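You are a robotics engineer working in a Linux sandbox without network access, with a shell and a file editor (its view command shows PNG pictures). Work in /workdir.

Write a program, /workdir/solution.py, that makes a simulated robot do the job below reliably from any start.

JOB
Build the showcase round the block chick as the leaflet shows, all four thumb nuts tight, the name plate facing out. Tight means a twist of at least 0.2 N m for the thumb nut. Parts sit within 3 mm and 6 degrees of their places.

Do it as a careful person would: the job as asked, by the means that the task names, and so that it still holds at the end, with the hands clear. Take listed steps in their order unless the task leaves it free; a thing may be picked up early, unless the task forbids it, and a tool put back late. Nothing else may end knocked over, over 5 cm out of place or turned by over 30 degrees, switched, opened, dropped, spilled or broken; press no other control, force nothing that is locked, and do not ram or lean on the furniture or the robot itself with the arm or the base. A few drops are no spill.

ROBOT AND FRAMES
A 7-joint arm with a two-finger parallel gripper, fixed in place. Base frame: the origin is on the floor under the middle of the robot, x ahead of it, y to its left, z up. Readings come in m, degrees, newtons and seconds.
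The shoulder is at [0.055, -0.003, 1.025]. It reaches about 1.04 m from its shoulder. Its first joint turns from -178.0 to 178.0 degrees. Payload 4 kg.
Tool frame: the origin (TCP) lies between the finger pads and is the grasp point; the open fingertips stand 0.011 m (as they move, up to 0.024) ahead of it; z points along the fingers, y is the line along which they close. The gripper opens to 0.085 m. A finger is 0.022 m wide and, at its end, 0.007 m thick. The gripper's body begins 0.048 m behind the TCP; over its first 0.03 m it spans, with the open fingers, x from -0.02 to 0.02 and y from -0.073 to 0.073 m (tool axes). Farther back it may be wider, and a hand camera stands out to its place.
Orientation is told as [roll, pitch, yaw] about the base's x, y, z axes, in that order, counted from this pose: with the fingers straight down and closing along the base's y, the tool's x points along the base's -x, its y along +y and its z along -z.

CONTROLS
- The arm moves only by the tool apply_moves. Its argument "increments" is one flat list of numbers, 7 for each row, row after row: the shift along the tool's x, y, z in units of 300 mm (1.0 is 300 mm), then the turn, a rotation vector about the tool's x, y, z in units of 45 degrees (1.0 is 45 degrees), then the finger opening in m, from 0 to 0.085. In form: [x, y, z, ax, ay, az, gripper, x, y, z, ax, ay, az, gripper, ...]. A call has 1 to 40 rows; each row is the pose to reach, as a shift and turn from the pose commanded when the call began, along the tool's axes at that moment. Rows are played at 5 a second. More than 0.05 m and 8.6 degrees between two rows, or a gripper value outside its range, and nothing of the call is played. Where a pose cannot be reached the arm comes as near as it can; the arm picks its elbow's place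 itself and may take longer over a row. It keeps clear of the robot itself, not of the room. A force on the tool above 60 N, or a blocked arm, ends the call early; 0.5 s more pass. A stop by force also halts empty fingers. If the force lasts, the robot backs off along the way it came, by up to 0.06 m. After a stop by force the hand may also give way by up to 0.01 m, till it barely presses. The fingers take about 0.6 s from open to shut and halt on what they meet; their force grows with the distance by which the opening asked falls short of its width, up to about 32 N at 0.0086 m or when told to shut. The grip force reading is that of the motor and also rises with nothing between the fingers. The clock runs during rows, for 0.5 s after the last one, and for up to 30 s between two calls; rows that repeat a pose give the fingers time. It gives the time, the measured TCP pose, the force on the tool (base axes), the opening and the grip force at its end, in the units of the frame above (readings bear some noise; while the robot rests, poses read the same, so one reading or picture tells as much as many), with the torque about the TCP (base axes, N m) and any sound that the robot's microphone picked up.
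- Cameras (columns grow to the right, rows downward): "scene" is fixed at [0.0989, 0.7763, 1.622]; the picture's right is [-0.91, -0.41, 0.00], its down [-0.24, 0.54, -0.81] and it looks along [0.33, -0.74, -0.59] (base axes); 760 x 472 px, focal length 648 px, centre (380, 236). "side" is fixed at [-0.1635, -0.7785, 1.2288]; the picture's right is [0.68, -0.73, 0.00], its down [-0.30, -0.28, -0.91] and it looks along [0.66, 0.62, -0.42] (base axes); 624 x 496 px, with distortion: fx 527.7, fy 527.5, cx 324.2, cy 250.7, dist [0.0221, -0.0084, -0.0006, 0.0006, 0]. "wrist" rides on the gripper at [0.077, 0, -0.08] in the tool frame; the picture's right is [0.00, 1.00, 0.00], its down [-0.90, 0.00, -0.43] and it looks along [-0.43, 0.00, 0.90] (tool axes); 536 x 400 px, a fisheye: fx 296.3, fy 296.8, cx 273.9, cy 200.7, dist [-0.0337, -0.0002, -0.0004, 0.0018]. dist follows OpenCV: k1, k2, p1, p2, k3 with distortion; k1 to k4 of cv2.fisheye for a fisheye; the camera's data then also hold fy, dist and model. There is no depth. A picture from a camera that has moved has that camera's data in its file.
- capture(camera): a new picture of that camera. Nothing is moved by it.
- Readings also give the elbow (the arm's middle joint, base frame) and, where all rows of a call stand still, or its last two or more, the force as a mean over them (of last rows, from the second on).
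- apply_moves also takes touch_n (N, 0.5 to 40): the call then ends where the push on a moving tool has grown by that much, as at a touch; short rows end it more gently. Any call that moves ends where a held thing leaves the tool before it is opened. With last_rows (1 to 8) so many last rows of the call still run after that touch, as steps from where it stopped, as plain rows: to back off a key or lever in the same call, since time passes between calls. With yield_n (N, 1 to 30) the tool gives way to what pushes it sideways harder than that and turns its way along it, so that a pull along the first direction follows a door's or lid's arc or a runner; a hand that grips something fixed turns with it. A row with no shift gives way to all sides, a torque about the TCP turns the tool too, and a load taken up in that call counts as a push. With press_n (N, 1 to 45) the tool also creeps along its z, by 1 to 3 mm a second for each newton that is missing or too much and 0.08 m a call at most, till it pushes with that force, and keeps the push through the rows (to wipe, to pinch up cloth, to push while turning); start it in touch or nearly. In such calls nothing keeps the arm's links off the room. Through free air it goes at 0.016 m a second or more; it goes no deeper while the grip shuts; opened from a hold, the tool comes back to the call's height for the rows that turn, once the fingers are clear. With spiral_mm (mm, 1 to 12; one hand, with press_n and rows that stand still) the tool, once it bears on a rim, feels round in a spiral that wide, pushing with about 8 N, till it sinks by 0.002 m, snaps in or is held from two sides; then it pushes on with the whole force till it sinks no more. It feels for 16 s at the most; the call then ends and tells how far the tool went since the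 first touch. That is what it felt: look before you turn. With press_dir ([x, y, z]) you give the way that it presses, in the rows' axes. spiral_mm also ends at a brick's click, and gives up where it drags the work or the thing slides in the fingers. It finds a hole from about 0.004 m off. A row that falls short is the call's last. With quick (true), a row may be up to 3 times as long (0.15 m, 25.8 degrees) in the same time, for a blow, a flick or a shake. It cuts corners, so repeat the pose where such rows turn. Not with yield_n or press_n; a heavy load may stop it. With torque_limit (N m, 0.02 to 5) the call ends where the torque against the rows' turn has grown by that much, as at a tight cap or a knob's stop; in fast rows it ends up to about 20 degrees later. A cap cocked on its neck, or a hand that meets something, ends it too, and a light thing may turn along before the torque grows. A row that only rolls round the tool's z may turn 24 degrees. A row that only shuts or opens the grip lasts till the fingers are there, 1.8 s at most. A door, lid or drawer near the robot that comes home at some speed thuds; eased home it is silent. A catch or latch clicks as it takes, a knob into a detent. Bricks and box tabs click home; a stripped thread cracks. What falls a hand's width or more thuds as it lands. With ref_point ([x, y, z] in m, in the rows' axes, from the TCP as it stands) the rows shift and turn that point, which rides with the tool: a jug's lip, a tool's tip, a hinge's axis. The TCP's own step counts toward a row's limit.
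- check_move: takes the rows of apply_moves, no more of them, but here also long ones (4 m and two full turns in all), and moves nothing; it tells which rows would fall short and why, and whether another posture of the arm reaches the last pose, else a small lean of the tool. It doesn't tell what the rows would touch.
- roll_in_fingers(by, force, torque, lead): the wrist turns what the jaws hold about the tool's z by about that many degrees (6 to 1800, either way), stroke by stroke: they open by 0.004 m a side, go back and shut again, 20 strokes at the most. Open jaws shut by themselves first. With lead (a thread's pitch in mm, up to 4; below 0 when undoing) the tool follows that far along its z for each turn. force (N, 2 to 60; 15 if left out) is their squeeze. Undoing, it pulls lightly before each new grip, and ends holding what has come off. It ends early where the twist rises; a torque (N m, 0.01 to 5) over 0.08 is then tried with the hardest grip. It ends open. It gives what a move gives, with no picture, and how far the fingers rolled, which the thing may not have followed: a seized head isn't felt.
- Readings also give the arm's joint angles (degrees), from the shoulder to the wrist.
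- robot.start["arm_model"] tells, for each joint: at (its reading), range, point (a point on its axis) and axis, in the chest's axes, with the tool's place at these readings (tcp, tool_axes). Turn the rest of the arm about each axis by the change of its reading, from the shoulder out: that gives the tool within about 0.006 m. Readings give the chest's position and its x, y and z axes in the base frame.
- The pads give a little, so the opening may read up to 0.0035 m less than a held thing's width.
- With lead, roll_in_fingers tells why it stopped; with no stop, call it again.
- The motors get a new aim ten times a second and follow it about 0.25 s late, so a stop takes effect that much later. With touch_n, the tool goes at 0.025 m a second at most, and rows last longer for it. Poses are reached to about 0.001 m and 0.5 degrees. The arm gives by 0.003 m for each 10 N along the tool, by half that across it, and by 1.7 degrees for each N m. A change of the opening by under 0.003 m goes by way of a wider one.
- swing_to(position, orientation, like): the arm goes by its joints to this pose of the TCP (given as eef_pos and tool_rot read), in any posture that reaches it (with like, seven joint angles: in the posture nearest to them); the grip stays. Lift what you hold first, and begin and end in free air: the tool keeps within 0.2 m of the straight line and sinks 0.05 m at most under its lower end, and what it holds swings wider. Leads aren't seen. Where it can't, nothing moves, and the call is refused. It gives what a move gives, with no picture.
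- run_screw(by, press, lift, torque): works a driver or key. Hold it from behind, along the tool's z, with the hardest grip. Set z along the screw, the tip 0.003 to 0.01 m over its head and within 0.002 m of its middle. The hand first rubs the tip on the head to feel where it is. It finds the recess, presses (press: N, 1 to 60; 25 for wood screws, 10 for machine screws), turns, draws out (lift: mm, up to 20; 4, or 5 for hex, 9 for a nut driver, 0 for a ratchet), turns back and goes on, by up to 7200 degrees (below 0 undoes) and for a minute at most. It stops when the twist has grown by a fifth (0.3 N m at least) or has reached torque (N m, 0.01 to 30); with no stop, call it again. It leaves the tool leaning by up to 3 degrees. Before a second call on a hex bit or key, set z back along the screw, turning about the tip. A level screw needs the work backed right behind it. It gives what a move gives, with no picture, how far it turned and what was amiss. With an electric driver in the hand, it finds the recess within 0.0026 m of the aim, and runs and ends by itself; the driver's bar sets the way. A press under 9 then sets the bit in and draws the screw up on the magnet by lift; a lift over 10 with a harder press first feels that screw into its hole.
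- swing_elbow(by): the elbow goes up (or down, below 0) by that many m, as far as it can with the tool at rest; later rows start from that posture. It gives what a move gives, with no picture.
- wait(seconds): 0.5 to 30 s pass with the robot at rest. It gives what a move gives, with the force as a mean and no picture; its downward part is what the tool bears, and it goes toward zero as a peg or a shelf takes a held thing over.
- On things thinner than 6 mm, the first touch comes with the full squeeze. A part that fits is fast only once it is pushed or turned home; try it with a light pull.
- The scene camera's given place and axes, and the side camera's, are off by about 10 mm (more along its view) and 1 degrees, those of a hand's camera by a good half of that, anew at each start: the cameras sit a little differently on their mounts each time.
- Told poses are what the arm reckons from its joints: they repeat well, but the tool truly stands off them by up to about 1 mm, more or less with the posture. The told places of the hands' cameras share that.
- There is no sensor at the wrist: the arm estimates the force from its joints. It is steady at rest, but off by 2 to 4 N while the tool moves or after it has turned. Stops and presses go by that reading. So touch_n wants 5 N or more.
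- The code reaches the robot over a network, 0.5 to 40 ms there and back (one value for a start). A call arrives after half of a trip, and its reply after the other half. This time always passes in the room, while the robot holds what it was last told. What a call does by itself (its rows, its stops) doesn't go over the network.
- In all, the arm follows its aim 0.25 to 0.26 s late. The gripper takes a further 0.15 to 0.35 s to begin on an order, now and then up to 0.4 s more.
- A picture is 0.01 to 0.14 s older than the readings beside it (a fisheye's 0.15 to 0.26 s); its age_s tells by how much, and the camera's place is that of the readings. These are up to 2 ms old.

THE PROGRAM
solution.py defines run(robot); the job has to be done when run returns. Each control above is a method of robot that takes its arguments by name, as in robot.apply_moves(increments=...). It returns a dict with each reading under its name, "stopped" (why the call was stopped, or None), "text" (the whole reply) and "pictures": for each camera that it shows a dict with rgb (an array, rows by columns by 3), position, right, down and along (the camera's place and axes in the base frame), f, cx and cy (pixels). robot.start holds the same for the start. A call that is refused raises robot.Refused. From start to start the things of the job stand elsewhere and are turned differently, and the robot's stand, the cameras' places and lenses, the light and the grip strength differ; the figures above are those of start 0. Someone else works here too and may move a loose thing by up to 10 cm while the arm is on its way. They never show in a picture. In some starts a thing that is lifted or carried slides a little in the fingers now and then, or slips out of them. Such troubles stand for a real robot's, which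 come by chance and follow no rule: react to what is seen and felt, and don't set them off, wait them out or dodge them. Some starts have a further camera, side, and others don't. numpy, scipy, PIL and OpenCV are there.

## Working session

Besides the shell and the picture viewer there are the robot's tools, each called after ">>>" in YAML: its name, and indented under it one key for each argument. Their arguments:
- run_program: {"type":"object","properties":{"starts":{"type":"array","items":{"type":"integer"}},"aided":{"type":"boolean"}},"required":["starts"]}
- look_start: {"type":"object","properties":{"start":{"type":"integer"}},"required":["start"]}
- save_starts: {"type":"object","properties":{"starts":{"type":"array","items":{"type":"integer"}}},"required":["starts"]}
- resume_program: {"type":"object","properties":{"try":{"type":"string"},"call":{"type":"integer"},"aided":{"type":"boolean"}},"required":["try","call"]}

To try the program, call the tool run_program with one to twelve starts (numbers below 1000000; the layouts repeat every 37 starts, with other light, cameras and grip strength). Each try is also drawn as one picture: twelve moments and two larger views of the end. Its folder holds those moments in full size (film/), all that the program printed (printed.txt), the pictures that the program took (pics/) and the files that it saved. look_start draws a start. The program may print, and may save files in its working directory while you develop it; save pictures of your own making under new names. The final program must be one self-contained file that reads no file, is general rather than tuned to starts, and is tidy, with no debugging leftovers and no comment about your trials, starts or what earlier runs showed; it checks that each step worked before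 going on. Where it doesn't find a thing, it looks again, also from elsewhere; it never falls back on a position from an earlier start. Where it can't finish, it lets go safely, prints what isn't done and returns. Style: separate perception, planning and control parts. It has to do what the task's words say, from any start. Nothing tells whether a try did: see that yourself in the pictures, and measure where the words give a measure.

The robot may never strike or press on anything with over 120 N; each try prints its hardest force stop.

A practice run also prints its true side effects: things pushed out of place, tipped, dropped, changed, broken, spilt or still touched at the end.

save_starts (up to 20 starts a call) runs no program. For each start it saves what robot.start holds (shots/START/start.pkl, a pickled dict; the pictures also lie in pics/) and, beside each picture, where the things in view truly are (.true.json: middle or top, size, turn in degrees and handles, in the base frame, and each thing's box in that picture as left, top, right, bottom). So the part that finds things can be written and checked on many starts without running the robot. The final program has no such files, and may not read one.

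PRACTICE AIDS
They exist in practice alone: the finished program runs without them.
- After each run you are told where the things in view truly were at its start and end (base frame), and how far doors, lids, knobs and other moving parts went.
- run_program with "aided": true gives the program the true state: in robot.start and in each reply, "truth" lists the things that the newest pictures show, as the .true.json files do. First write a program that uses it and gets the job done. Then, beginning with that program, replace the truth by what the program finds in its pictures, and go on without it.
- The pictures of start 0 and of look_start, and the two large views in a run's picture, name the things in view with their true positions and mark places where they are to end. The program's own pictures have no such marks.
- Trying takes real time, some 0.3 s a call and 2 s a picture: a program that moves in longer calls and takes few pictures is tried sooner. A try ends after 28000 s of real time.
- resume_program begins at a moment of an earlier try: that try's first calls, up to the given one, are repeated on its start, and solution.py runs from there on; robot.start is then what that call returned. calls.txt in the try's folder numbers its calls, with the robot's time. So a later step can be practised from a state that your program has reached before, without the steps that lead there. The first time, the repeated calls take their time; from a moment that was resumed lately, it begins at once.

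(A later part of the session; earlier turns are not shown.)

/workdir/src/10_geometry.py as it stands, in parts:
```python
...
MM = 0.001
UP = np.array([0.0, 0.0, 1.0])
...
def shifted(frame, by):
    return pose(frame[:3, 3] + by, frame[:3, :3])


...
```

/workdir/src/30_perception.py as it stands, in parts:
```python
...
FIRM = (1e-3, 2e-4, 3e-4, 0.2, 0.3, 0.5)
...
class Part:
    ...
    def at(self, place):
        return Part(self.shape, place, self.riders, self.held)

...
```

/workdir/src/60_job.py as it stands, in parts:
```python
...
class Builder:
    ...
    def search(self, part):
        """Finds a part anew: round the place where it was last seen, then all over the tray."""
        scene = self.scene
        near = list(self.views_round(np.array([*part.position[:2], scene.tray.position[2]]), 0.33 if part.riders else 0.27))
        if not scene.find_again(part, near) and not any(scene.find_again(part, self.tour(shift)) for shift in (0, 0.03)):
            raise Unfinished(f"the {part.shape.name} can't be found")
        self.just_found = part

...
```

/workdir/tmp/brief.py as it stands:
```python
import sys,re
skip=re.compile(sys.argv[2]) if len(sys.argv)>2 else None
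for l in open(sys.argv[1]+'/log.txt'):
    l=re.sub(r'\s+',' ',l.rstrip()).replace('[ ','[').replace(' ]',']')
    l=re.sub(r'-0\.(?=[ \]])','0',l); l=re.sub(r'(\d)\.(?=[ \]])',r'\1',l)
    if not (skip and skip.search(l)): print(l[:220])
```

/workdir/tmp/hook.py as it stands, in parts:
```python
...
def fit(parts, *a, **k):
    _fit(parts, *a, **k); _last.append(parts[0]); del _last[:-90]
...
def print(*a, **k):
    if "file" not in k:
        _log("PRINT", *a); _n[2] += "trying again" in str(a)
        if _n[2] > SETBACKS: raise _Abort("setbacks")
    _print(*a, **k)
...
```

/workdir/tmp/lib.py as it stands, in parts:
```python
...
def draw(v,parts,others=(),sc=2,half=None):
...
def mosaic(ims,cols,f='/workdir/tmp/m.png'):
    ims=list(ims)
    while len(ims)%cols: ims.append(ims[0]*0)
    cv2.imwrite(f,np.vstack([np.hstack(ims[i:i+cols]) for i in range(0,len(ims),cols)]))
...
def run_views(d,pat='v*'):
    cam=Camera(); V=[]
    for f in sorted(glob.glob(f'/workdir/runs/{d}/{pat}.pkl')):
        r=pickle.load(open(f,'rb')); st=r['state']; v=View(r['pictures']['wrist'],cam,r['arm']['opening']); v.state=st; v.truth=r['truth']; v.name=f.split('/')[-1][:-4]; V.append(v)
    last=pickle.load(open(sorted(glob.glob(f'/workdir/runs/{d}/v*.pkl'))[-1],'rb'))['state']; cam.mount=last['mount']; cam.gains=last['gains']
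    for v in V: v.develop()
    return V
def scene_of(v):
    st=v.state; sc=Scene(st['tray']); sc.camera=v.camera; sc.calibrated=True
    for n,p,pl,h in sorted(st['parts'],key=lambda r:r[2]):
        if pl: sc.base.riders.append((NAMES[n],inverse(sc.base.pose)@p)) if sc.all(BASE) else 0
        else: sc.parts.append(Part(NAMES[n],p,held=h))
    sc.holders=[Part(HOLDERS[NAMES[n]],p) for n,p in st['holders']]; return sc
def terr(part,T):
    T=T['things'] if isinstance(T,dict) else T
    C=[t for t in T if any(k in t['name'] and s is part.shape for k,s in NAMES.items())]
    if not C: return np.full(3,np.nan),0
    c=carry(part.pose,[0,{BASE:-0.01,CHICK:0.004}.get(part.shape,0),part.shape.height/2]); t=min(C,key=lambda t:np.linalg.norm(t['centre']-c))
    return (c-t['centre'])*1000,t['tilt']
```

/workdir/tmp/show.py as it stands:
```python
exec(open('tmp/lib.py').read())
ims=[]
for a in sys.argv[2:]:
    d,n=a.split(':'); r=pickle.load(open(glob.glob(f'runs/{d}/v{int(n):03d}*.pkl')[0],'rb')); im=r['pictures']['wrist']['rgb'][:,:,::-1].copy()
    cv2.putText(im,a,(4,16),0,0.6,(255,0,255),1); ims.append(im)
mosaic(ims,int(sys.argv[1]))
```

```bash
cd /workdir; OMP_NUM_THREADS=1 python3 tmp/show.py 3 015_start0:66 015_start0:67 015_start0:68 015_start20:44 015_start20:45 015_start20:46; python3 tmp/brief.py runs/015_start8 | sed -n '/MOUNT lid/,$p' | head -150
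```

```text
 366.1 c220 MOUNT lid cpu 35 real 677
 366.1 c220 GRASP lid lean 0 at [0 0 37.8] open 51
 369.4 c222 v68 confirm lid True q0.56/130 d [-1.2 1.2 0] ERR[-0.5 1.1 0.4] dy0.0
 374.7 c225 held 33.6 g40.2
 378.6 c227 v69 hand lid q0.78/106 n5 tool d[-0.4 0.3 -0.2] r[0 0.2 0.4] ERR[0.1 0.7 0.3] dy0.2
 378.6 c227 v69 sight rod tip best q0.00 NONE
 378.6 c227 v69 sight rod tip q0.75/16 [1.9 0.1 0]
 378.6 c227 v69 sight rod tip q1.00/16 [0.4 -0.3 0]
 378.6 c227 v69 sight rod tip best q0.00 NONE
 380.2 c229 > apply 13 {'touch': 6} [471.9 400.2 905.3] [-0.2 -0.4 -44.9] F [-1.8 0.7 -2.2] Tz 0.15 o33.6 g40.8 J7 71 row 13: touch; the commanded pose now lies on the row's line
 383.7 c229 sink to -2.0: 0.3
 383.7 c230 v70 hand lid q0.81/106 n5 tool d[0.2 0.3 0] r[0.1 0.1 0] ERR[-0.4 1.1 0.8] dy0.5
 383.7 c230 lower True lid
 386.6 c233 v71 confirm base True q1.00/36 d [-0.7 0.2 0] ERR[-0.6 1.1 0.4] dy-0.4
 386.6 c233 v71 sight lid q0.80/130 [1.1 -0.1 0] ERR[-0.5 1.2 0.4] dy0.5
 386.6 c233 MOUNT nut cpu 35 real 730
 386.6 c233 GRASP nut lean 0 at [0 0 26.4] open 44
 390.5 c235 v72 confirm nut True q0.77/31 d [-0.8 -1.1 0]
 395.4 c238 held 26.7 g41.0
 401.2 c240 v73 hand nut q0.97/34 n1 tool d[-0.1 0.3 -0.3] r[-0.2 0 0]
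 401.2 c240 v73 sight rod tip q1.00/16 [-3 -0.4 0]
 402.6 c242 > apply 6 {'touch': 6} [564.9 400.4 909.7] [0.3 0.1 0.7] F [-0.6 0.1 1] Tz -0.04 o26.7 g40.9 J7 124 row 6: touch; the commanded pose now lies on the row's line,
 404.6 c243 > apply 2 {'touch': 6} [564.8 400.9 909.7] [0 0.5 0.7] F [0.1 -0.9 0.3] Tz -0.05 o26.7 g40.9 J7 124 row 2: touch; the commanded pose now lies on the row's line,
 405.9 c243 sink to -2.0: 1.9
 405.9 c243 lower False nut
 405.9 c243 SCREW [564.8 400.9 909.7] y0.7 t179.5 [564.7 401.2 883.3] y75.7 t0.3
 405.9 c244 > apply 4 {} [564.3 401.1 909.9] [0.1 0.5 20.4] F [0.6 0.7 2.5] Tz 0.03 o26.7 g40.8 J7 143
 409.9 c247 v74 hand nut q1.00/34 n1 tool d[0.6 -0.3 -0.1] r[-0.1 -0.1 0]
 409.9 c247 v74 sight rod tip q0.69/16 [0.9 -0.5 0]
 413.1 c249 sink to -2.0: -0.1
 413.1 c249 lower True nut
 413.1 c249 SCREW [569.1 400.7 907.5] y0.4 t179.6 [568.4 400.6 881.3] y75.4 t0.1
 413.1 c250 > apply 22 {} [566.5 400.4 907.2] [0 0.3 -164.9] F [-4.7 -1.9 0.9] Tz -0.35 o26.7 g40.4 J7 -30
 418.0 c251 > apply 14 {} [568.1 402.2 906.9] [0 0.2 84.5] F [-2.4 2.4 5.9] Tz 0.01 o26.7 g40.7 J7 -133
 424.4 c254 v75 confirm base True q0.74/196 d [0.1 -0.2 0] ERR[-0.5 0.9 0.4] dy-0.6
 424.4 c254 v75 sight nut q1.00/31 [0.2 0.8 0]
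 424.4 c254 SCREW [569.6 401.3 963.3] y84.5 t179.8 [567.9 401.6 881.4] y-44.6 t0.0
 424.4 c255 > apply 21 {} [568.5 401 947.4] [0.3 0 -107.5] F [0.7 1.4 -0.7] Tz 0.17 o38.3 g0.1 J7 25
 429.3 c256 > apply 16 {} [568.1 401.9 922.6] [-0.1 0.2 -3.9] F [1.8 2.2 3.4] Tz 0.23 o38.3 g0.0 J7 123
 433.1 c257 > apply 4 {'touch': 8} [567.3 401.2 906.8] [-0.1 0.1 -3.9] F [-1.3 0.3 -0.6] Tz 0.13 o38.3 g0.0 J7 122
 434.5 c258 > apply 1 {} [568.3 400.7 907.2] [-0.1 -0.3 -3.7] F [-0.3 -1.7 -0.6] Tz 0.08 o26.7 g24.1 J7 122
 435.7 c259 > apply 12 {} [568.1 401 906.8] [-0.1 0.1 80.2] F [3.6 -3.9 -0.7] Tz -0.17 o26.7 g23.5 J7 -118
 440.5 c260 > apply 15 {} [567.7 400.8 906.1] [0 -0.2 -3.9] F [0.1 -0.4 0.1] Tz 0.09 o26.7 g23.8 J7 119
 447.2 c261 > apply 12 {} [567.8 400.8 905.7] [-0.1 0 80] F [0.9 -5.9 -0.5] Tz -0.19 o26.7 g24.0 J7 -118
 452.0 c262 > apply 15 {} [567.3 401 905.6] [-0.1 -0.1 -3.7] F [-0.7 -4.6 0.6] Tz 0.04 o26.4 g24.1 J7 119
 458.9 c263 > apply 12 {} [567.9 400.5 905.3] [-0.2 0.2 80.1] F [-0.6 -6.8 -0.5] Tz -0.23 o26.7 g23.8 J7 -118
 463.8 c264 > apply 15 {} [567.7 401 904.9] [-0.2 -0.1 -3.6] F [1.1 -3.1 -0.1] Tz 0.08 o26.7 g24.3 J7 119
 471.7 c265 > apply 12 {} [567.7 400.8 904.4] [-0.1 0.2 80] F [-0.9 -4.6 -1.5] Tz -0.46 o26.7 g24.7 J7 -118
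 476.5 c266 > apply 15 {} [567.4 401.1 903.9] [-0.3 -0.3 -3.9] F [-0.4 -1.2 -0.3] Tz -0.07 o26.7 g24.3 J7 119
 484.7 c267 > apply 12 {} [567.9 400.7 903.6] [-0.1 0.1 79.9] F [-2.8 -6.5 -0.6] Tz -0.3 o26.7 g24.9 J7 -116
 489.5 c268 > apply 15 {} [567.3 401.1 903.6] [-0.2 -0.1 -3.5] F [-2 -1.3 1.4] Tz -0.06 o26.7 g23.9 J7 120
 497.5 c269 > apply 12 {} [567.6 400.4 903.1] [-0.2 0.1 80.1] F [-2 -8.2 -1.5] Tz -0.18 o26.7 g23.8 J7 -116
 502.3 c270 > roll_ 0 {'by': 360} [567.7 400.6 902.9] [0.2 0.1 -120.4] F [-2.1 -3.3 -1.6] Tz -0.38 o40.3 g0.0 J7 26 the twist at the wrist rose to the torque asked for 254.0
 539.5 c271 > roll_ 0 {'by': 60} [567.8 400.9 903] [0.2 0.1 -127.3] F [-0.6 -4.2 -3.6] Tz -0.37 o39.7 g0.1 J7 20 the twist at the wrist rose to the torque asked for 1.0
 551.1 c272 > apply 1 {} [567.8 400.9 903] [0.2 0.1 -127.3] F [-0.4 -4.2 -3.6] Tz -0.39 o38.3 g0.1 J7 20
 552.6 c273 > apply 5 {} [567.6 400.7 963.2] [0.2 0.2 -127.3] F [-1.4 -3.9 -3.8] Tz -0.43 o38.3 g0.1 J7 19
 554.1 c273 MOUNT nut cpu 36 real 1196
 554.1 c273 GRASP nut lean 0 at [0 0 26.4] open 44
 557.8 c275 v76 confirm nut True q0.77/31 d [1.3 -0.9 0]
 562.9 c278 held 26.7 g40.9
 568.7 c280 v77 hand nut q1.00/34 n1 tool d[-0.7 0.3 -0.3] r[-0.2 0 0]
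 568.7 c280 v77 sight rod tip q1.00/16 [0 0.5 0]
 571.8 c282 sink to -2.0: -0.0
 571.8 c282 lower True nut
 571.8 c282 SCREW [469.5 496.2 907.6] y0.5 t179.9 [470.4 496.4 881.4] y75.5 t0.2
 571.8 c283 > apply 22 {} [470.9 496.6 907.1] [-0.2 0.3 -165] F [-1.7 -2.8 2.1] Tz -0.46 o26.7 g41.7 J7 -28
 576.8 c284 > apply 13 {} [470.6 495.6 906.8] [0 -0.1 92.9] F [-1.2 -0.6 3.9] Tz 0.12 o26.7 g40.3 J7 -122
 582.8 c287 v78 confirm base True q0.73/131 d [0.9 0 0] ERR[0.4 -0.1 0.4] dy-0.4
 582.8 c287 v78 sight nut q0.94/31 [-0.7 0.2 0]
 582.8 c287 SCREW [471 495.5 963.1] y92.4 t179.9 [470.6 496.4 881.4] y-44.4 t0.0
 582.8 c288 > apply 21 {} [470.3 496.2 947.9] [-0.1 -0.4 -101.9] F [-0.7 0.4 0.2] Tz 0.25 o38.3 g0.1 J7 30
 587.7 c289 > apply 17 {} [470.5 496.7 922.7] [0 -0.1 8.5] F [0.8 1 0] Tz 0.72 o38.3 g0.0 J7 133
 591.8 c290 > apply 4 {'touch': 8} [470.3 497 907.4] [0 -0.1 8.5] F [0.2 0 1.5] Tz -0.14 o38.3 g0.0 J7 133
 593.3 c291 > apply 1 {} [470.7 496.4 907.7] [-0.1 -0.1 8.5] F [0.2 -0.1 1.5] Tz -0.15 o26.7 g23.7 J7 133
 594.4 c292 > apply 12 {} [470.5 496.6 907.2] [0 -0.1 92.4] F [-2 -1.8 -1.9] Tz -0.33 o26.7 g23.9 J7 -116
 599.5 c293 > apply 15 {} [470.5 496.3 907.1] [0.1 -0.1 8.5] F [-0.6 0.8 1] Tz -0.17 o26.4 g23.8 J7 117
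 606.1 c294 > apply 12 {} [470.4 496.5 906.7] [0 -0.1 92.3] F [-0.9 -3.7 -4.2] Tz -0.12 o26.4 g23.6 J7 -117
 611.0 c295 > apply 15 {} [470.4 496.3 906.2] [0 0 8.4] F [0.2 -1 -0.3] Tz 0.07 o26.7 g24.1 J7 119
 618.0 c296 > apply 12 {} [470.5 496.4 905.9] [0.1 0 92.3] F [-0.7 -2.6 -2.1] Tz -0.12 o26.7 g23.6 J7 -116
 622.8 c297 > apply 15 {} [470.7 496.4 905.7] [-0.1 0.1 8.5] F [0.5 0.1 1.5] Tz 0.17 o26.7 g23.9 J7 118
 629.8 c298 > apply 12 {} [470.5 496.5 905.3] [0 -0.2 92.1] F [-2.2 -2.8 -2.7] Tz -0.45 o26.7 g23.3 J7 -118
 634.6 c299 > apply 15 {} [470.7 496.4 904.5] [0 0.1 8.2] F [0 -0.9 0.7] Tz -0.04 o26.7 g27.1 J7 117
 641.2 c300 > apply 12 {} [470.5 496.7 904.2] [0 0.2 92.4] F [-1.8 -1.2 -2.7] Tz -0.34 o26.7 g27.3 J7 -116
 646.0 c301 > apply 15 {} [470.5 496.3 903.5] [0 0.2 8.5] F [0.7 0.8 -1.9] Tz -0.07 o26.7 g23.8 J7 118
 653.4 c302 > apply 12 {} [470.5 496.2 903.2] [0 -0.2 92.4] F [-3.7 -3.2 -1] Tz -0.31 o26.7 g24.2 J7 -117
 658.2 c303 > roll_ 0 {'by': 360} [470.3 496.2 902.8] [-0.4 -0.2 -152.2] F [-3.3 -3.3 -1.7] Tz -0.38 o40.3 g0.0 J7 -16 the twist at the wrist rose to the torque asked for 303.0
 697.9 c304 > roll_ 0 {'by': 60} [470.2 496.2 903] [-0.4 -0.2 -162.2] F [-2.3 -2.3 -0.8] Tz -0.21 o39.7 g0.1 J7 -26 the twist at the wrist rose to the torque asked for 1.0
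 710.2 c305 > apply 1 {} [470.1 496.2 903] [-0.4 -0.2 -162.2] F [-2.1 -2.4 -0.8] Tz -0.25 o38.3 g0.1 J7 -26
 711.7 c306 > apply 4 {} [470.9 495.8 963.1] [-0.4 -0.2 -162.2] F [-2.3 -1.8 -1.1] Tz -0.45 o38.3 g0.1 J7 -27
 713.0 c306 MOUNT nut cpu 37 real 1547
 713.0 c306 GRASP nut lean 0 at [0 0 26.4] open 44
 716.6 c308 v79 confirm nut True q0.97/31 d [0.1 -0.7 0] ERR[-0.7 -0.4 0.4]
 721.0 c311 held 26.7 g40.9
 726.8 c313 v80 hand nut q0.76/34 n1 tool d[-1.2 -0.1 -0.4] r[-0.2 0 0] ERR[1.1 0.2 -0.4] TILT1
 726.8 c313 v80 sight rod tip q0.94/16 [-0.4 -0.6 0]
 728.2 c315 > apply 6 {'touch': 6} [471.7 302.8 909.4] [0.1 0.1 0.7] F [0.3 0.8 0.9] Tz 0.05 o26.7 g41.1 J7 136 row 6: touch; the commanded pose now lies on the row's line,
 730.2 c316 > apply 2 {'touch': 6} [472.7 304.1 907] [0.1 0.1 0.6] F [2.8 1.1 0] Tz 0.04 o26.7 g40.3 J7 136 row 2: touch; the commanded pose now lies on the row's line,
 731.4 c316 sink to -2.0: -0.8
 731.4 c316 lower True nut
 731.4 c316 SCREW [472.7 304.1 907] y0.6 t179.9 [473.9 304.1 880.6] y75.6 t0.1
 731.4 c317 > apply 22 {} [472.9 304.1 906.7] [0.2 -0.1 -165.1] F [-5 -0.5 0.7] Tz -0.57 o26.7 g40.5 J7 -7
 736.4 c318 > apply 14 {} [472.9 303.8 906.5] [-0.1 -0.3 84.6] F [-1.7 0.5 5.6] Tz 0.37 o26.7 g40.5 J7 -102
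 742.5 c321 v81 confirm base True q0.73/256 d [0.9 0.7 0] ERR[1.3 0.6 0.4] dy-0.5
 742.5 c321 v81 sight nut q0.97/31 [-0.4 0.5 0] ERR[0.8 1 1.4]
 742.5 c321 SCREW [474.3 302.2 964.7] y84.5 t179.6 [473.8 305 881.4] y-44.5 t0.0
 742.5 c322 > apply 21 {} [474 303.5 948.3] [0.1 -0.2 -108.5] F [-0.2 -1.5 -0.6] Tz -0.09 o38.9 g0.0 J7 41
 747.5 c323 > apply 16 {} [473.9 304.9 921.7] [0.1 0.1 -5.6] F [1.8 1.2 3.5] Tz 0.33 o38.9 g0.1 J7 132
 751.2 c324 > apply 3 {'touch': 8} [473.8 305 906.8] [0 0.1 -5.6] F [0.3 -0.4 0] Tz 0.0 o38.9 g0.1 J7 132
 752.4 c325 > apply 1 {} [473.6 303.9 907.9] [0 0.2 -5.7] F [-0.4 -3.2 0.8] Tz -0.13 o26.7 g24.1 J7 132
 754.0 c326 > apply 12 {} [473.5 304.7 907.5] [0.2 0.1 78.4] F [-4.6 -4.1 -1.4] Tz -0.02 o26.7 g23.7 J7 -100
 758.9 c327 > apply 15 {} [474.4 304.4 907] [-0.3 0 -5.8] F [1.6 -2.1 -2.7] Tz 0.25 o26.7 g24.1 J7 97
 765.3 c328 > apply 12 {} [473.6 305.3 906.5] [0.1 -0.3 78.4] F [-5.6 -3.5 1.1] Tz -0.18 o26.7 g24.4 J7 -96
 769.6 c329 > apply 15 {} [473.8 304.3 906.3] [-0.1 0.4 -5.6] F [-2.9 -1.5 1.5] Tz 0.06 o26.7 g23.4 J7 100
 777.0 c330 > apply 12 {} [473.5 304.5 906] [-0.1 -0.2 78.2] F [-6 -6.4 -1.3] Tz -0.11 o26.7 g24.1 J7 -95
 781.2 c331 > apply 15 {} [474 304.7 905.3] [0 0.3 -5.7] F [-1.2 -1.9 0.4] Tz -0.03 o26.4 g23.7 J7 97
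 787.9 c332 > apply 12 {} [473.6 305.2 905.1] [-0.1 -0.2 77.8] F [-3.3 -3.6 -0.8] Tz -0.09 o26.4 g23.9 J7 -98
 792.2 c333 > apply 15 {} [474.1 304.5 904.5] [0.2 0.1 -5.6] F [1.2 0 -0.9] Tz -0.07 o26.7 g23.6 J7 98
 798.5 c334 > apply 12 {} [473.6 305.1 904.2] [-0.1 -0.2 77.8] F [-2.5 -4 -0.5] Tz -0.3 o26.7 g23.8 J7 -96
 802.8 c335 > apply 15 {} [473.9 304.6 903.8] [-0.1 0.1 -5.7] F [-0.1 0.5 1.3] Tz 0.15 o26.7 g24.1 J7 98
 809.9 c336 > apply 12 {} [473.6 305.1 903.6] [0 0.2 78.1] F [-0.9 -3.1 -2.1] Tz -0.36 o26.7 g23.8 J7 -98
 814.1 c337 > roll_ 0 {'by': 360} [473.9 305 903.5] [0.1 -0.1 52.5] F [-1.4 -1.7 -0.3] Tz -0.3 o40.3 g0.1 J7 -128 the twist at the wrist rose to the torque asked for 216.0
 841.5 c338 > roll_ 0 {'by': 60} [474 304.9 903.4] [0 -0.1 41.2] F [-0.7 -1.6 -0.4] Tz -0.14 o40.3 g0.0 J7 -138 the twist at the wrist rose to the torque asked for 2.0
 853.8 c339 > apply 1 {} [474 304.8 903.4] [0 -0.1 41.2] F [-0.9 -1.8 -0.5] Tz -0.11 o38.3 g0.0 J7 -138
 855.2 c340 > apply 5 {} [474 304.8 963.5] [0 -0.1 41.2] F [-1.5 -1 -0.4] Tz -0.38 o38.3 g0.2 J7 -142
 856.8 c340 MOUNT nut cpu 38 real 1874
 856.8 c340 GRASP nut lean 0 at [0 0 26.4] open 44
 860.0 c342 v82 confirm nut True q1.00/31 d [-1.4 0.3 0] ERR[0.4 1.6 0.4]
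 864.6 c345 held 26.7 g40.6
 874.7 c348 v83 hand nut q0.97/33 n1 tool d[0.2 0.1 -0.2] r[0.1 0.1 0] ERR[0 1 0.4]
 874.7 c348 v83 sight rod tip q0.65/17 [-1.6 -0.2 0]
 876.1 c350 > apply 7 {'touch': 6} [377.1 399.6 907.6] [0.3 0.2 15.4] F [-0.2 0.8 1.1] Tz 0.07 o26.7 g40.8 J7 138 row 7: touch; the commanded pose now lies on the row's line,
 878.1 c350 sink to -2.0: 0.1
 878.1 c350 lower True nut
 878.1 c350 SCREW [377.1 399.6 907.6] y15.4 t179.6 [376.6 399.7 881.5] y-119.6 t0.3
 878.1 c351 > apply 22 {} [374.9 399.1 907.3] [0.6 0.1 -150] F [0.7 -6.3 -1.9] Tz -0.39 o26.7 g40.5 J7 -6
 883.0 c352 > apply 14 {} [375.9 400.5 907.1] [0.2 0.5 99.3] F [1.3 -1.3 4.6] Tz -0.01 o26.7 g40.9 J7 -101
 889.2 c355 v84 confirm base True q0.70/295 d [0 -0.4 0] ERR[1.4 0.1 0.4] dy0.0
 889.2 c355 v84 sight nut q1.00/31 [-0.4 1.2 0] ERR[0.8 0.7 1.4]
 889.2 c355 SCREW [376.1 400.7 965.3] y99.4 t179.6 [376.8 399.7 881.4] y-44.0 t0.0
 889.2 c356 > apply 21 {} [376.3 400.1 948.1] [0.1 0.3 -93.6] F [-0.5 1.1 0] Tz 0.02 o38.3 g0.1 J7 43
 894.1 c357 > apply 16 {} [377.4 399.8 922.2] [0.2 0 9.9] F [0.5 3.8 3.2] Tz 0.15 o38.3 g0.0 J7 135
 897.9 c358 > apply 3 {'touch': 8} [376.9 399.2 907.3] [0.1 0 9.3] F [0.3 -0.2 -1] Tz 0.11 o38.3 g0.1 J7 134
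 899.0 c359 > apply 1 {} [376.7 399.5 907.4] [0.2 0 9.4] F [0.3 0.2 -0.6] Tz 0.08 o26.7 g24.1 J7 134
 900.1 c360 > apply 12 {} [375.9 400 907.6] [0 -0.2 93.4] F [-2.2 0.2 -1.8] Tz -0.4 o26.4 g23.2 J7 -96
 905.0 c361 > apply 15 {} [376.2 399.9 906.3] [-0.1 -0.2 9.6] F [0.7 0.6 0.5] Tz -0.08 o26.7 g23.7 J7 96
 911.5 c362 > apply 12 {} [375.9 399.8 906.1] [0 0 93.1] F [-3.9 -6 -2.8] Tz -0.32 o26.4 g22.2 J7 -97
 915.8 c363 > apply 15 {} [376.4 400 906.4] [0 0 9.7] F [-0.3 0.4 1.1] Tz -0.02 o26.7 g24.0 J7 97
 922.2 c364 > apply 12 {} [375.9 400 905.8] [-0.1 0 93.7] F [-1.1 -4.1 -3.4] Tz -0.44 o26.4 g23.0 J7 -98
 926.5 c365 > apply 15 {} [376.7 400.1 905.4] [0.1 -0.1 9.6] F [-0.3 0.1 -0.1] Tz 0.02 o26.7 g24.2 J7 96
 933.1 c366 > apply 12 {} [375.9 400.1 904.8] [-0.1 -0.1 93.4] F [-2.7 -0.7 -4.4] Tz -0.35 o26.4 g23.2 J7 -97
```

View /workdir/tmp/m.png

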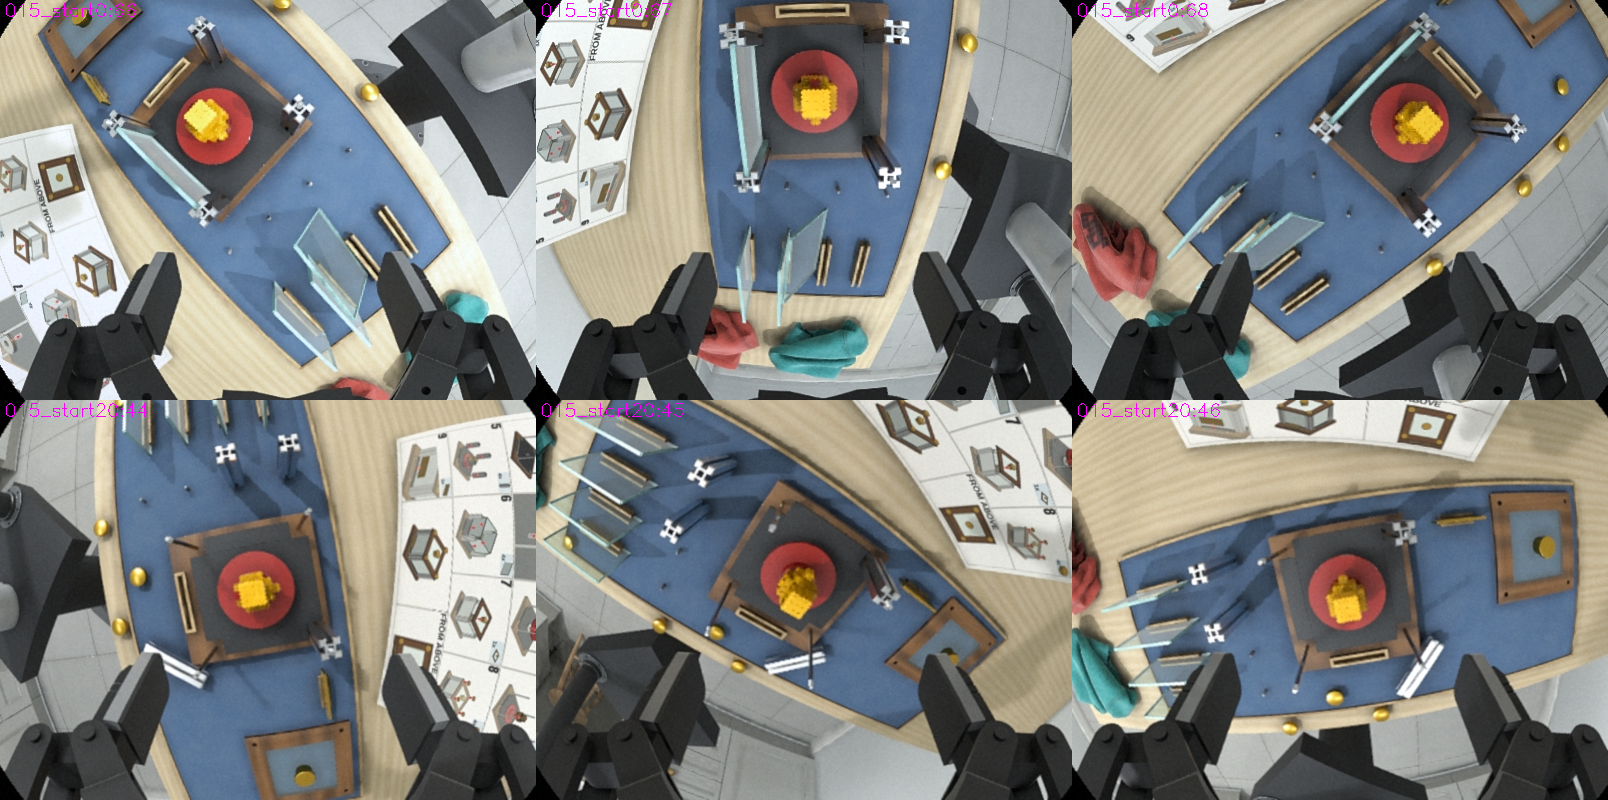

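```bash
cd /workdir
python3 - <<'E'
import re,glob
for d in sorted(glob.glob('runs/01[0-5]*')):
    try: L=open(d+'/log.txt').read().split('\n')
    except: continue
    for l in L:
        m=re.search(r'(survey|confirm).*ERR\[([^\]]*)\]',l)
        if m and max(abs(float(x)) for x in m.group(2).split())>6 and 'True' not in l[:0]: print(d,re.sub(r'\s+',' ',l)[:150])
E
echo; python3 tmp/brief.py runs/015_start8 | grep -E "hand pane|lower|sight pane" | sed -n '/pane/p' | cut -c1-130;  python3 tmp/brief.py runs/015_start13 | grep -E "lower False|NONE|False|SWING|roll_|plate" | cut -c1-190
```

```text
runs/014_start0  349.1 c172 v45 confirm base False q0.14/222 d [ 1.4 0.1 -0. ] ERR[-19.4 -13. 0.9] dy1.6
runs/014_start13  183.9 c94 v24 confirm base False q0.94/163 d [-11.9 0.3 0. ] ERR[11.8 -1.1 0.3] dy1.0
runs/014_start13  257.2 c142 v39 confirm base False q0.95/155 d [-9.9 1.7 0. ] ERR[ 9.9 -2.9 0.3] dy0.4
runs/014_start13  315.2 c178 v50 confirm base False q0.23/153 d [ 1.1 4.4 -0. ] ERR[ -7.5 -8. -25.7] dy-3.0 TILT12
runs/014_start2  193.4 c94 v26 confirm base False q0.98/189 d [-8. 6.8 0. ] ERR[ 6.8 -5.5 0.3] dy2.3
runs/014_start2  266.3 c135 v38 confirm base False q0.30/178 d [-2.8 -2.6 0. ] ERR[ -3.3 7.1 -24.7] dy1.4 TILT12
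runs/014_start36  265.3 c132 v35 confirm base False q0.40/114 d [-2.6 -4.2 0. ] ERR[ 2.5 10.6 0.9] dy5.1
runs/014_start36  368.1 c192 v53 confirm base False q0.92/123 d [-3. -8.5 0. ] ERR[3.6 7.9 0.9] dy4.7

 277.1 c162 v49 hand pane q0.95/61 n5 tool d[0.3 0.1 0.7] r[0.1 -0.8 -0.1] ERR[-0.1 0.3 -1] dy-0.1
 280.7 c165 v50 hand pane q0.98/42 n5 tool d[0.3 0.2 -9.5] r[0.5 0.9 0.1] ERR[-0.5 2.2 9.3] dy-0.3 TILT1
 286.1 c168 v51 hand pane q0.82/17 n5 tool d[0 0.1 0] r[0.1 0.1 0.1] ERR[-0.6 0.8 -0.3] dy-0.3 TILT1
 286.1 c168 lower True pane
 289.4 c171 v52 sight pane q1.00/40 [0.4 0.4 0] ERR[1 -0.7 -0.1] dy-0.5
 302.1 c178 v54 hand pane q0.90/58 n1 tool d[0.9 0 -0.3] r[0.1 -0.8 0] ERR[-0.7 0.6 -0.1] dy-0.1
 305.7 c181 v55 hand pane q0.89/36 n1 tool d[0.1 0.1 0] r[0.1 0 0] ERR[0.3 0.5 0.1] dy-0.2 TILT1
 311.1 c184 v56 hand pane q1.00/23 n5 tool d[0.5 0.1 -8.6] r[0.4 0.2 -0.2] ERR[0.7 0.5 9.1] dy0.2 TILT1
 311.1 c184 lower True pane
 314.3 c187 v57 sight pane q1.00/40 [0.1 -0.1 0] ERR[0.3 0.2 -0.1] dy0.2
 328.1 c194 v59 hand pane q0.95/60 n5 tool d[0.8 0.1 -0.2] r[0.1 -0.9 -0.1] ERR[-0.1 0.4 0.6] dy-0.1
 331.7 c197 v60 hand pane q0.91/34 n1 tool d[0 0 0] r[0 0 0.1] ERR[-0.6 0 0.7] dy-0.1 TILT1
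 337.0 c200 v61 hand pane q0.96/24 n1 tool d[-0.1 0 -0.1] r[0 -0.1 -0.1] ERR[-0.5 -0.4 0.7] dy-0.3 TILT1
 337.0 c200 lower True pane
 339.9 c203 v62 sight pane q1.00/40 [-0.2 0.2 0] ERR[0.1 0.7 -0.1] dy-0.3
 353.0 c210 v64 hand pane q0.91/54 n5 tool d[0.1 0.4 -5.2] r[0.6 -0.5 -0.3] ERR[-0.5 1.6 5.8] dy0.2
 356.7 c213 v65 hand pane q0.95/42 n1 tool d[0 0.1 -0.1] r[0 -0.1 0.1] ERR[-0.3 1 6] dy-0.1 TILT1
 363.4 c217 v66 hand pane q1.00/14 n1 tool d[0 -0.1 0] r[-0.1 0 0] ERR[-0.3 1 5.8] dy-0.0 TILT1
 363.4 c217 lower True pane
 366.1 c220 v67 sight pane q1.00/50 [0.4 0.3 0] ERR[-0.1 -0.2 -0.1] dy-0.3
 22.4 c20 survey name plate [707.1 332 749.2] y-45.5 t0.0 q0.97 ERR[0.1 0 0.2] dy-0.5
 184.2 c108 lower False post
 214.5 c130 lower False post
 221.5 c136 lower False post
 228.7 c142 lower False post
 235.6 c148 lower False post
 242.6 c154 lower False post
 274.4 c176 lower False post
 399.8 c259 v74 sight rod tip best q0.00 NONE
 399.8 c259 v74 sight rod tip best q0.00 NONE
 511.8 c295 > roll_ 0 {'by': 360} [606.9 371.5 902.8] [-0.1 0.3 -145.7] F [1.9 -1.1 4.3] Tz -0.12 o40.5 g0.1 J7 4 the twist at the wrist rose to the torque asked for 261.0
 549.8 c296 > roll_ 0 {'by': 60} [606.7 371.5 902.9] [-0.1 0.2 -154.3] F [2.6 -0.8 3.5] Tz -0.18 o39.3 g0.1 J7 -4 the twist at the wrist rose to the torque asked for 1.0
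 684.6 c338 > roll_ 0 {'by': 360} [507 463.3 903] [-0.3 -0.1 -124.5] F [2.4 -0.7 2.9] Tz -0.08 o40.5 g0.0 J7 15 the twist at the wrist rose to the torque asked for 264.0
 723.3 c339 > roll_ 0 {'by': 60} [507.3 463.5 903.1] [-0.4 -0.1 -133.6] F [1.2 -0.7 2.9] Tz -0.16 o40.5 g0.0 J7 7 the twist at the wrist rose to the torque asked for 1.0
 834.1 c372 > roll_ 0 {'by': 360} [515.4 270.5 902.8] [-0.2 -0.2 -171.6] F [2.1 -0.2 5.9] Tz 0.04 o40.5 g0.1 J7 -8 the twist at the wrist rose to the torque asked for 286.0
 873.5 c373 > roll_ 0 {'by': 60} [515.6 270.4 903.1] [-0.4 -0.2 178.8] F [3.4 0.2 6.3] Tz -0.06 o40.5 g0.0 J7 -17 the twist at the wrist rose to the torque asked for 2.0
 987.4 c406 > roll_ 0 {'by': 360} [415 361.1 902.6] [-0.1 -0.3 171] F [2.4 1.6 5.4] Tz 0.1 o40.5 g0.0 J7 -33 the twist at the wrist rose to the torque asked for 259.0
1024.3 c407 > roll_ 0 {'by': 60} [415.2 360.9 902.5] [-0.1 -0.2 166.3] F [2.4 1 5.3] Tz -0.06 o40.5 g0.2 J7 -38 the twist at the wrist rose to the torque asked for 1.0
1038.9 c409 MOUNT name plate cpu 36 real 2295
1038.9 c409 GRASP name plate lean 5 at [0 -7.6 32.8] open 85
1043.9 c411 v91 confirm name plate True q1.00/46 d [0 -1.5 0] ERR[0.1 -1.5 0.2] dy-0.1
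1057.2 c417 v92 hand name plate q1.00/47 n5 tool d[-1.7 0 -0.6] r[3.3 0 0.1] ERR[0.6 -0.1 1.5] dy-0.0
1068.9 c421 lower True name plate
1071.5 c424 v93 sight name plate q0.85/46 [-0.8 0.1 0] ERR[-0.2 -1.6 0.3] dy-0.0
```

```bash
cd /workdir; cat > tmp/b1.py <<'E'
exec(open('tmp/lib.py').read())
ims=[]
for a in sys.argv[1:]:
    d,n=a.split(':'); v=run_views(d,f'v{int(n):03d}*')[0]; sc=scene_of(v); p=[p for p in sc.parts if p.held][0]
    e,_=terr(p,v.truth); t=p.at(shifted(p.pose,-e*MM*UP))
    fit([t],[v],(),FIRM,(5,3,2,2),v.state['tool'][:3,:3]); print(a,e,t.quality,t.edges_seen,terr(t,v.truth))
    im=draw(v,[t],sc=3)[330:1200,560:1080]; ims.append(im)
mosaic(ims,len(ims))
E
OMP_NUM_THREADS=1 python3 tmp/b1.py 015_start0:42 015_start0:59 015_start8:64; python3 tmp/brief.py runs/015_start13 | awk '$1>190 && $1<260' | cut -c1-150
```

```text
015_start0:42 [-0.58  1.71  2.91] 0.7678571428571429 56 (array([0.06, 1.42, 0.4 ]), 0)
015_start0:59 [ 0.38  0.88 10.17] 0.9666666666666667 60 (array([0.47, 0.94, 0.45]), 0)
015_start8:64 [-1.34  1.23  0.61] 0.6666666666666666 60 (array([-0.46,  1.25,  0.  ]), 0)
 190.2 c113 sink to 109.0: 109.1
 190.2 c114 v34 hand post q0.91/76 n1 tool d[-0.1 0.2 0] r[0.1 0.1 -0.1] ERR[0 -0.7 0.4] dy-0.3
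 194.9 c115 sink to 6.0: 6.0
 196.4 c116 sink to -2.0: -0.1
 196.4 c117 v35 hand post q0.75/69 n5 tool d[-0.1 0.1 -0.1] r[-0.1 -0.1 -0.1] ERR[0.2 -1.4 0.3] dy0.1
 196.4 c117 lower True post
 199.5 c120 v36 confirm base True q0.78/311 d [0.7 0.1 0] ERR[1 -1.1 0.2] dy0.8
 199.5 c120 v36 sight post q1.00/53 [0.1 1.2 0] ERR[0.8 -1.2 0.2] dy1.1
 199.5 c120 MOUNT post cpu 29 real 332
 199.5 c120 GRASP post lean 0 at [0 0 89.5] open 40
 201.6 c122 v37 confirm post True q1.00/60 d [0.2 -0.3 0] ERR[0.2 -1.3 0.2] dy-0.2
 206.0 c125 held 21.9 g44.9
 209.7 c127 v38 hand post q0.84/76 n5 tool d[-0.6 0.3 0] r[-0.1 0.3 -0.1] ERR[-0.6 -0.8 0.7] dy-0.5
 209.7 c127 v38 sight rod tip q1.00/17 [-0.7 0.9 0]
 211.1 c129 > apply 8 {'touch': 6} [514.5 272.4 972.1] [0.2 0.2 -131.9] F [-0.2 -1.3 -0.1] Tz 0.04 o21.9 g44.0 J7 14 row 8: touch; the commanded pose 
 213.2 c130 > apply 4 {'touch': 6} [514.2 272.3 971.7] [0.4 0.2 -132.4] F [-0.4 -0.4 -0.4] Tz -0.04 o21.9 g44.3 J7 14 row 4: touch; the commanded pose
 214.5 c130 sink to 109.0: 115.4
 214.5 c130 lower False post
 216.7 c133 v39 hand post q0.91/76 n1 tool d[-0.2 -0.1 0] r[-0.1 -0.1 0.2] ERR[0 -1.3 -0.1] dy0.1
 216.7 c133 v39 sight rod tip q1.00/16 [0 0.5 0]
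 218.1 c135 > apply 8 {'touch': 6} [514.9 271.3 971.8] [0.2 0.4 -132.5] F [0.2 -0.2 -1.2] Tz 0.0 o21.9 g45.0 J7 14 row 8: touch; the commanded pose no
 220.3 c136 > apply 4 {'touch': 6} [515.1 271.3 971.8] [0.2 0.3 -132] F [-0.8 -0.1 0.1] Tz -0.04 o21.9 g44.4 J7 14 row 4: touch; the commanded pose no
 221.5 c136 sink to 109.0: 115.5
 221.5 c136 lower False post
 223.9 c139 v40 hand post q0.89/76 n1 tool d[-0.1 0.1 -0.1] r[0.1 0.1 -0.1] ERR[-0.3 -1 -0.3] dy-0.5
 223.9 c139 v40 sight rod tip q1.00/17 [-0.5 1.4 0]
 225.3 c141 > apply 8 {'touch': 6} [516.5 271.7 972.5] [0.2 0.4 -132] F [-0.4 -0.6 0.4] Tz 0.09 o21.9 g45.1 J7 14 row 8: touch; the commanded pose now
 227.4 c142 > apply 4 {'touch': 6} [515.6 272.2 972.4] [0.4 0.4 -132.4] F [0 -0.4 -0.3] Tz -0.02 o21.9 g44.3 J7 14 row 4: touch; the commanded pose no
 228.7 c142 sink to 109.0: 116.2
 228.7 c142 lower False post
 230.9 c145 v41 hand post q0.89/76 n1 tool d[0 0 0.1] r[-0.1 -0.1 0] ERR[0 -0.8 0.8] dy0.1
 230.9 c145 v41 sight rod tip q0.81/16 [-0.1 0.6 0]
 232.3 c147 > apply 8 {'touch': 6} [516.3 272.3 972.5] [0.2 0.1 -132.3] F [0.3 -0.2 1] Tz -0.08 o21.9 g44.8 J7 14 row 7: touch; the commanded pose now
 234.3 c148 > apply 4 {'touch': 6} [516.2 271.9 972.5] [0 0.8 -132.3] F [-0.3 -0.4 0.4] Tz -0.04 o21.9 g44.4 J7 14 row 4: touch; the commanded pose no
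 235.6 c148 sink to 109.0: 116.2
 235.6 c148 lower False post
 237.8 c151 v42 hand post q0.88/76 n1 tool d[0 0 0] r[0 0 0.1] ERR[-0.1 -1 0.9] dy-0.1
 237.8 c151 v42 sight rod tip q1.00/16 [-0.5 0.9 0]
 239.2 c153 > apply 8 {'touch': 6} [514.2 272.8 972.5] [0.1 0.4 -132.3] F [-0.2 0.2 0.2] Tz -0.01 o21.9 g44.7 J7 14 row 8: touch; the commanded pose n
 241.3 c154 > apply 4 {'touch': 6} [513.9 272.6 972.1] [0.1 0.3 -132.3] F [0 -0.5 -0.2] Tz 0.01 o21.9 g44.9 J7 14 row 4: touch; the commanded pose now
 242.6 c154 sink to 109.0: 115.8
 242.6 c154 lower False post
 244.8 c157 v43 hand post q0.89/76 n1 tool d[-0.2 0 -0.1] r[0 0 0] ERR[-0.9 -1 0.3] dy-0.2
 244.8 c157 v43 sight rod tip q1.00/16 [-0.8 1.2 0]
 248.3 c159 sink to 109.0: 108.9
 248.3 c160 v44 hand post q0.89/76 n1 tool d[0.1 0.1 0] r[0 0 -0.1] ERR[-0.3 -1.2 0.1] dy-0.3
 253.1 c161 sink to 6.0: 5.9
 254.4 c162 sink to -2.0: -0.0
 254.4 c163 v45 hand post q0.89/54 n1 tool d[0.4 0.2 -0.1] r[0.2 0.1 -0.1] ERR[0.1 -1.5 0.3] dy-0.3
 254.4 c163 lower True post
 257.8 c166 v46 confirm base True q0.83/276 d [0 0.5 0] ERR[1 -0.6 0.2] dy-0.6
 257.8 c166 v46 sight post q1.00/55 [0.2 -0.2 0] ERR[0.5 -1.3 0.2] dy-0.5
 257.8 c166 MOUNT post cpu 29 real 446
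 257.8 c166 GRASP post lean 0 at [0 0 89.5] open 40
```

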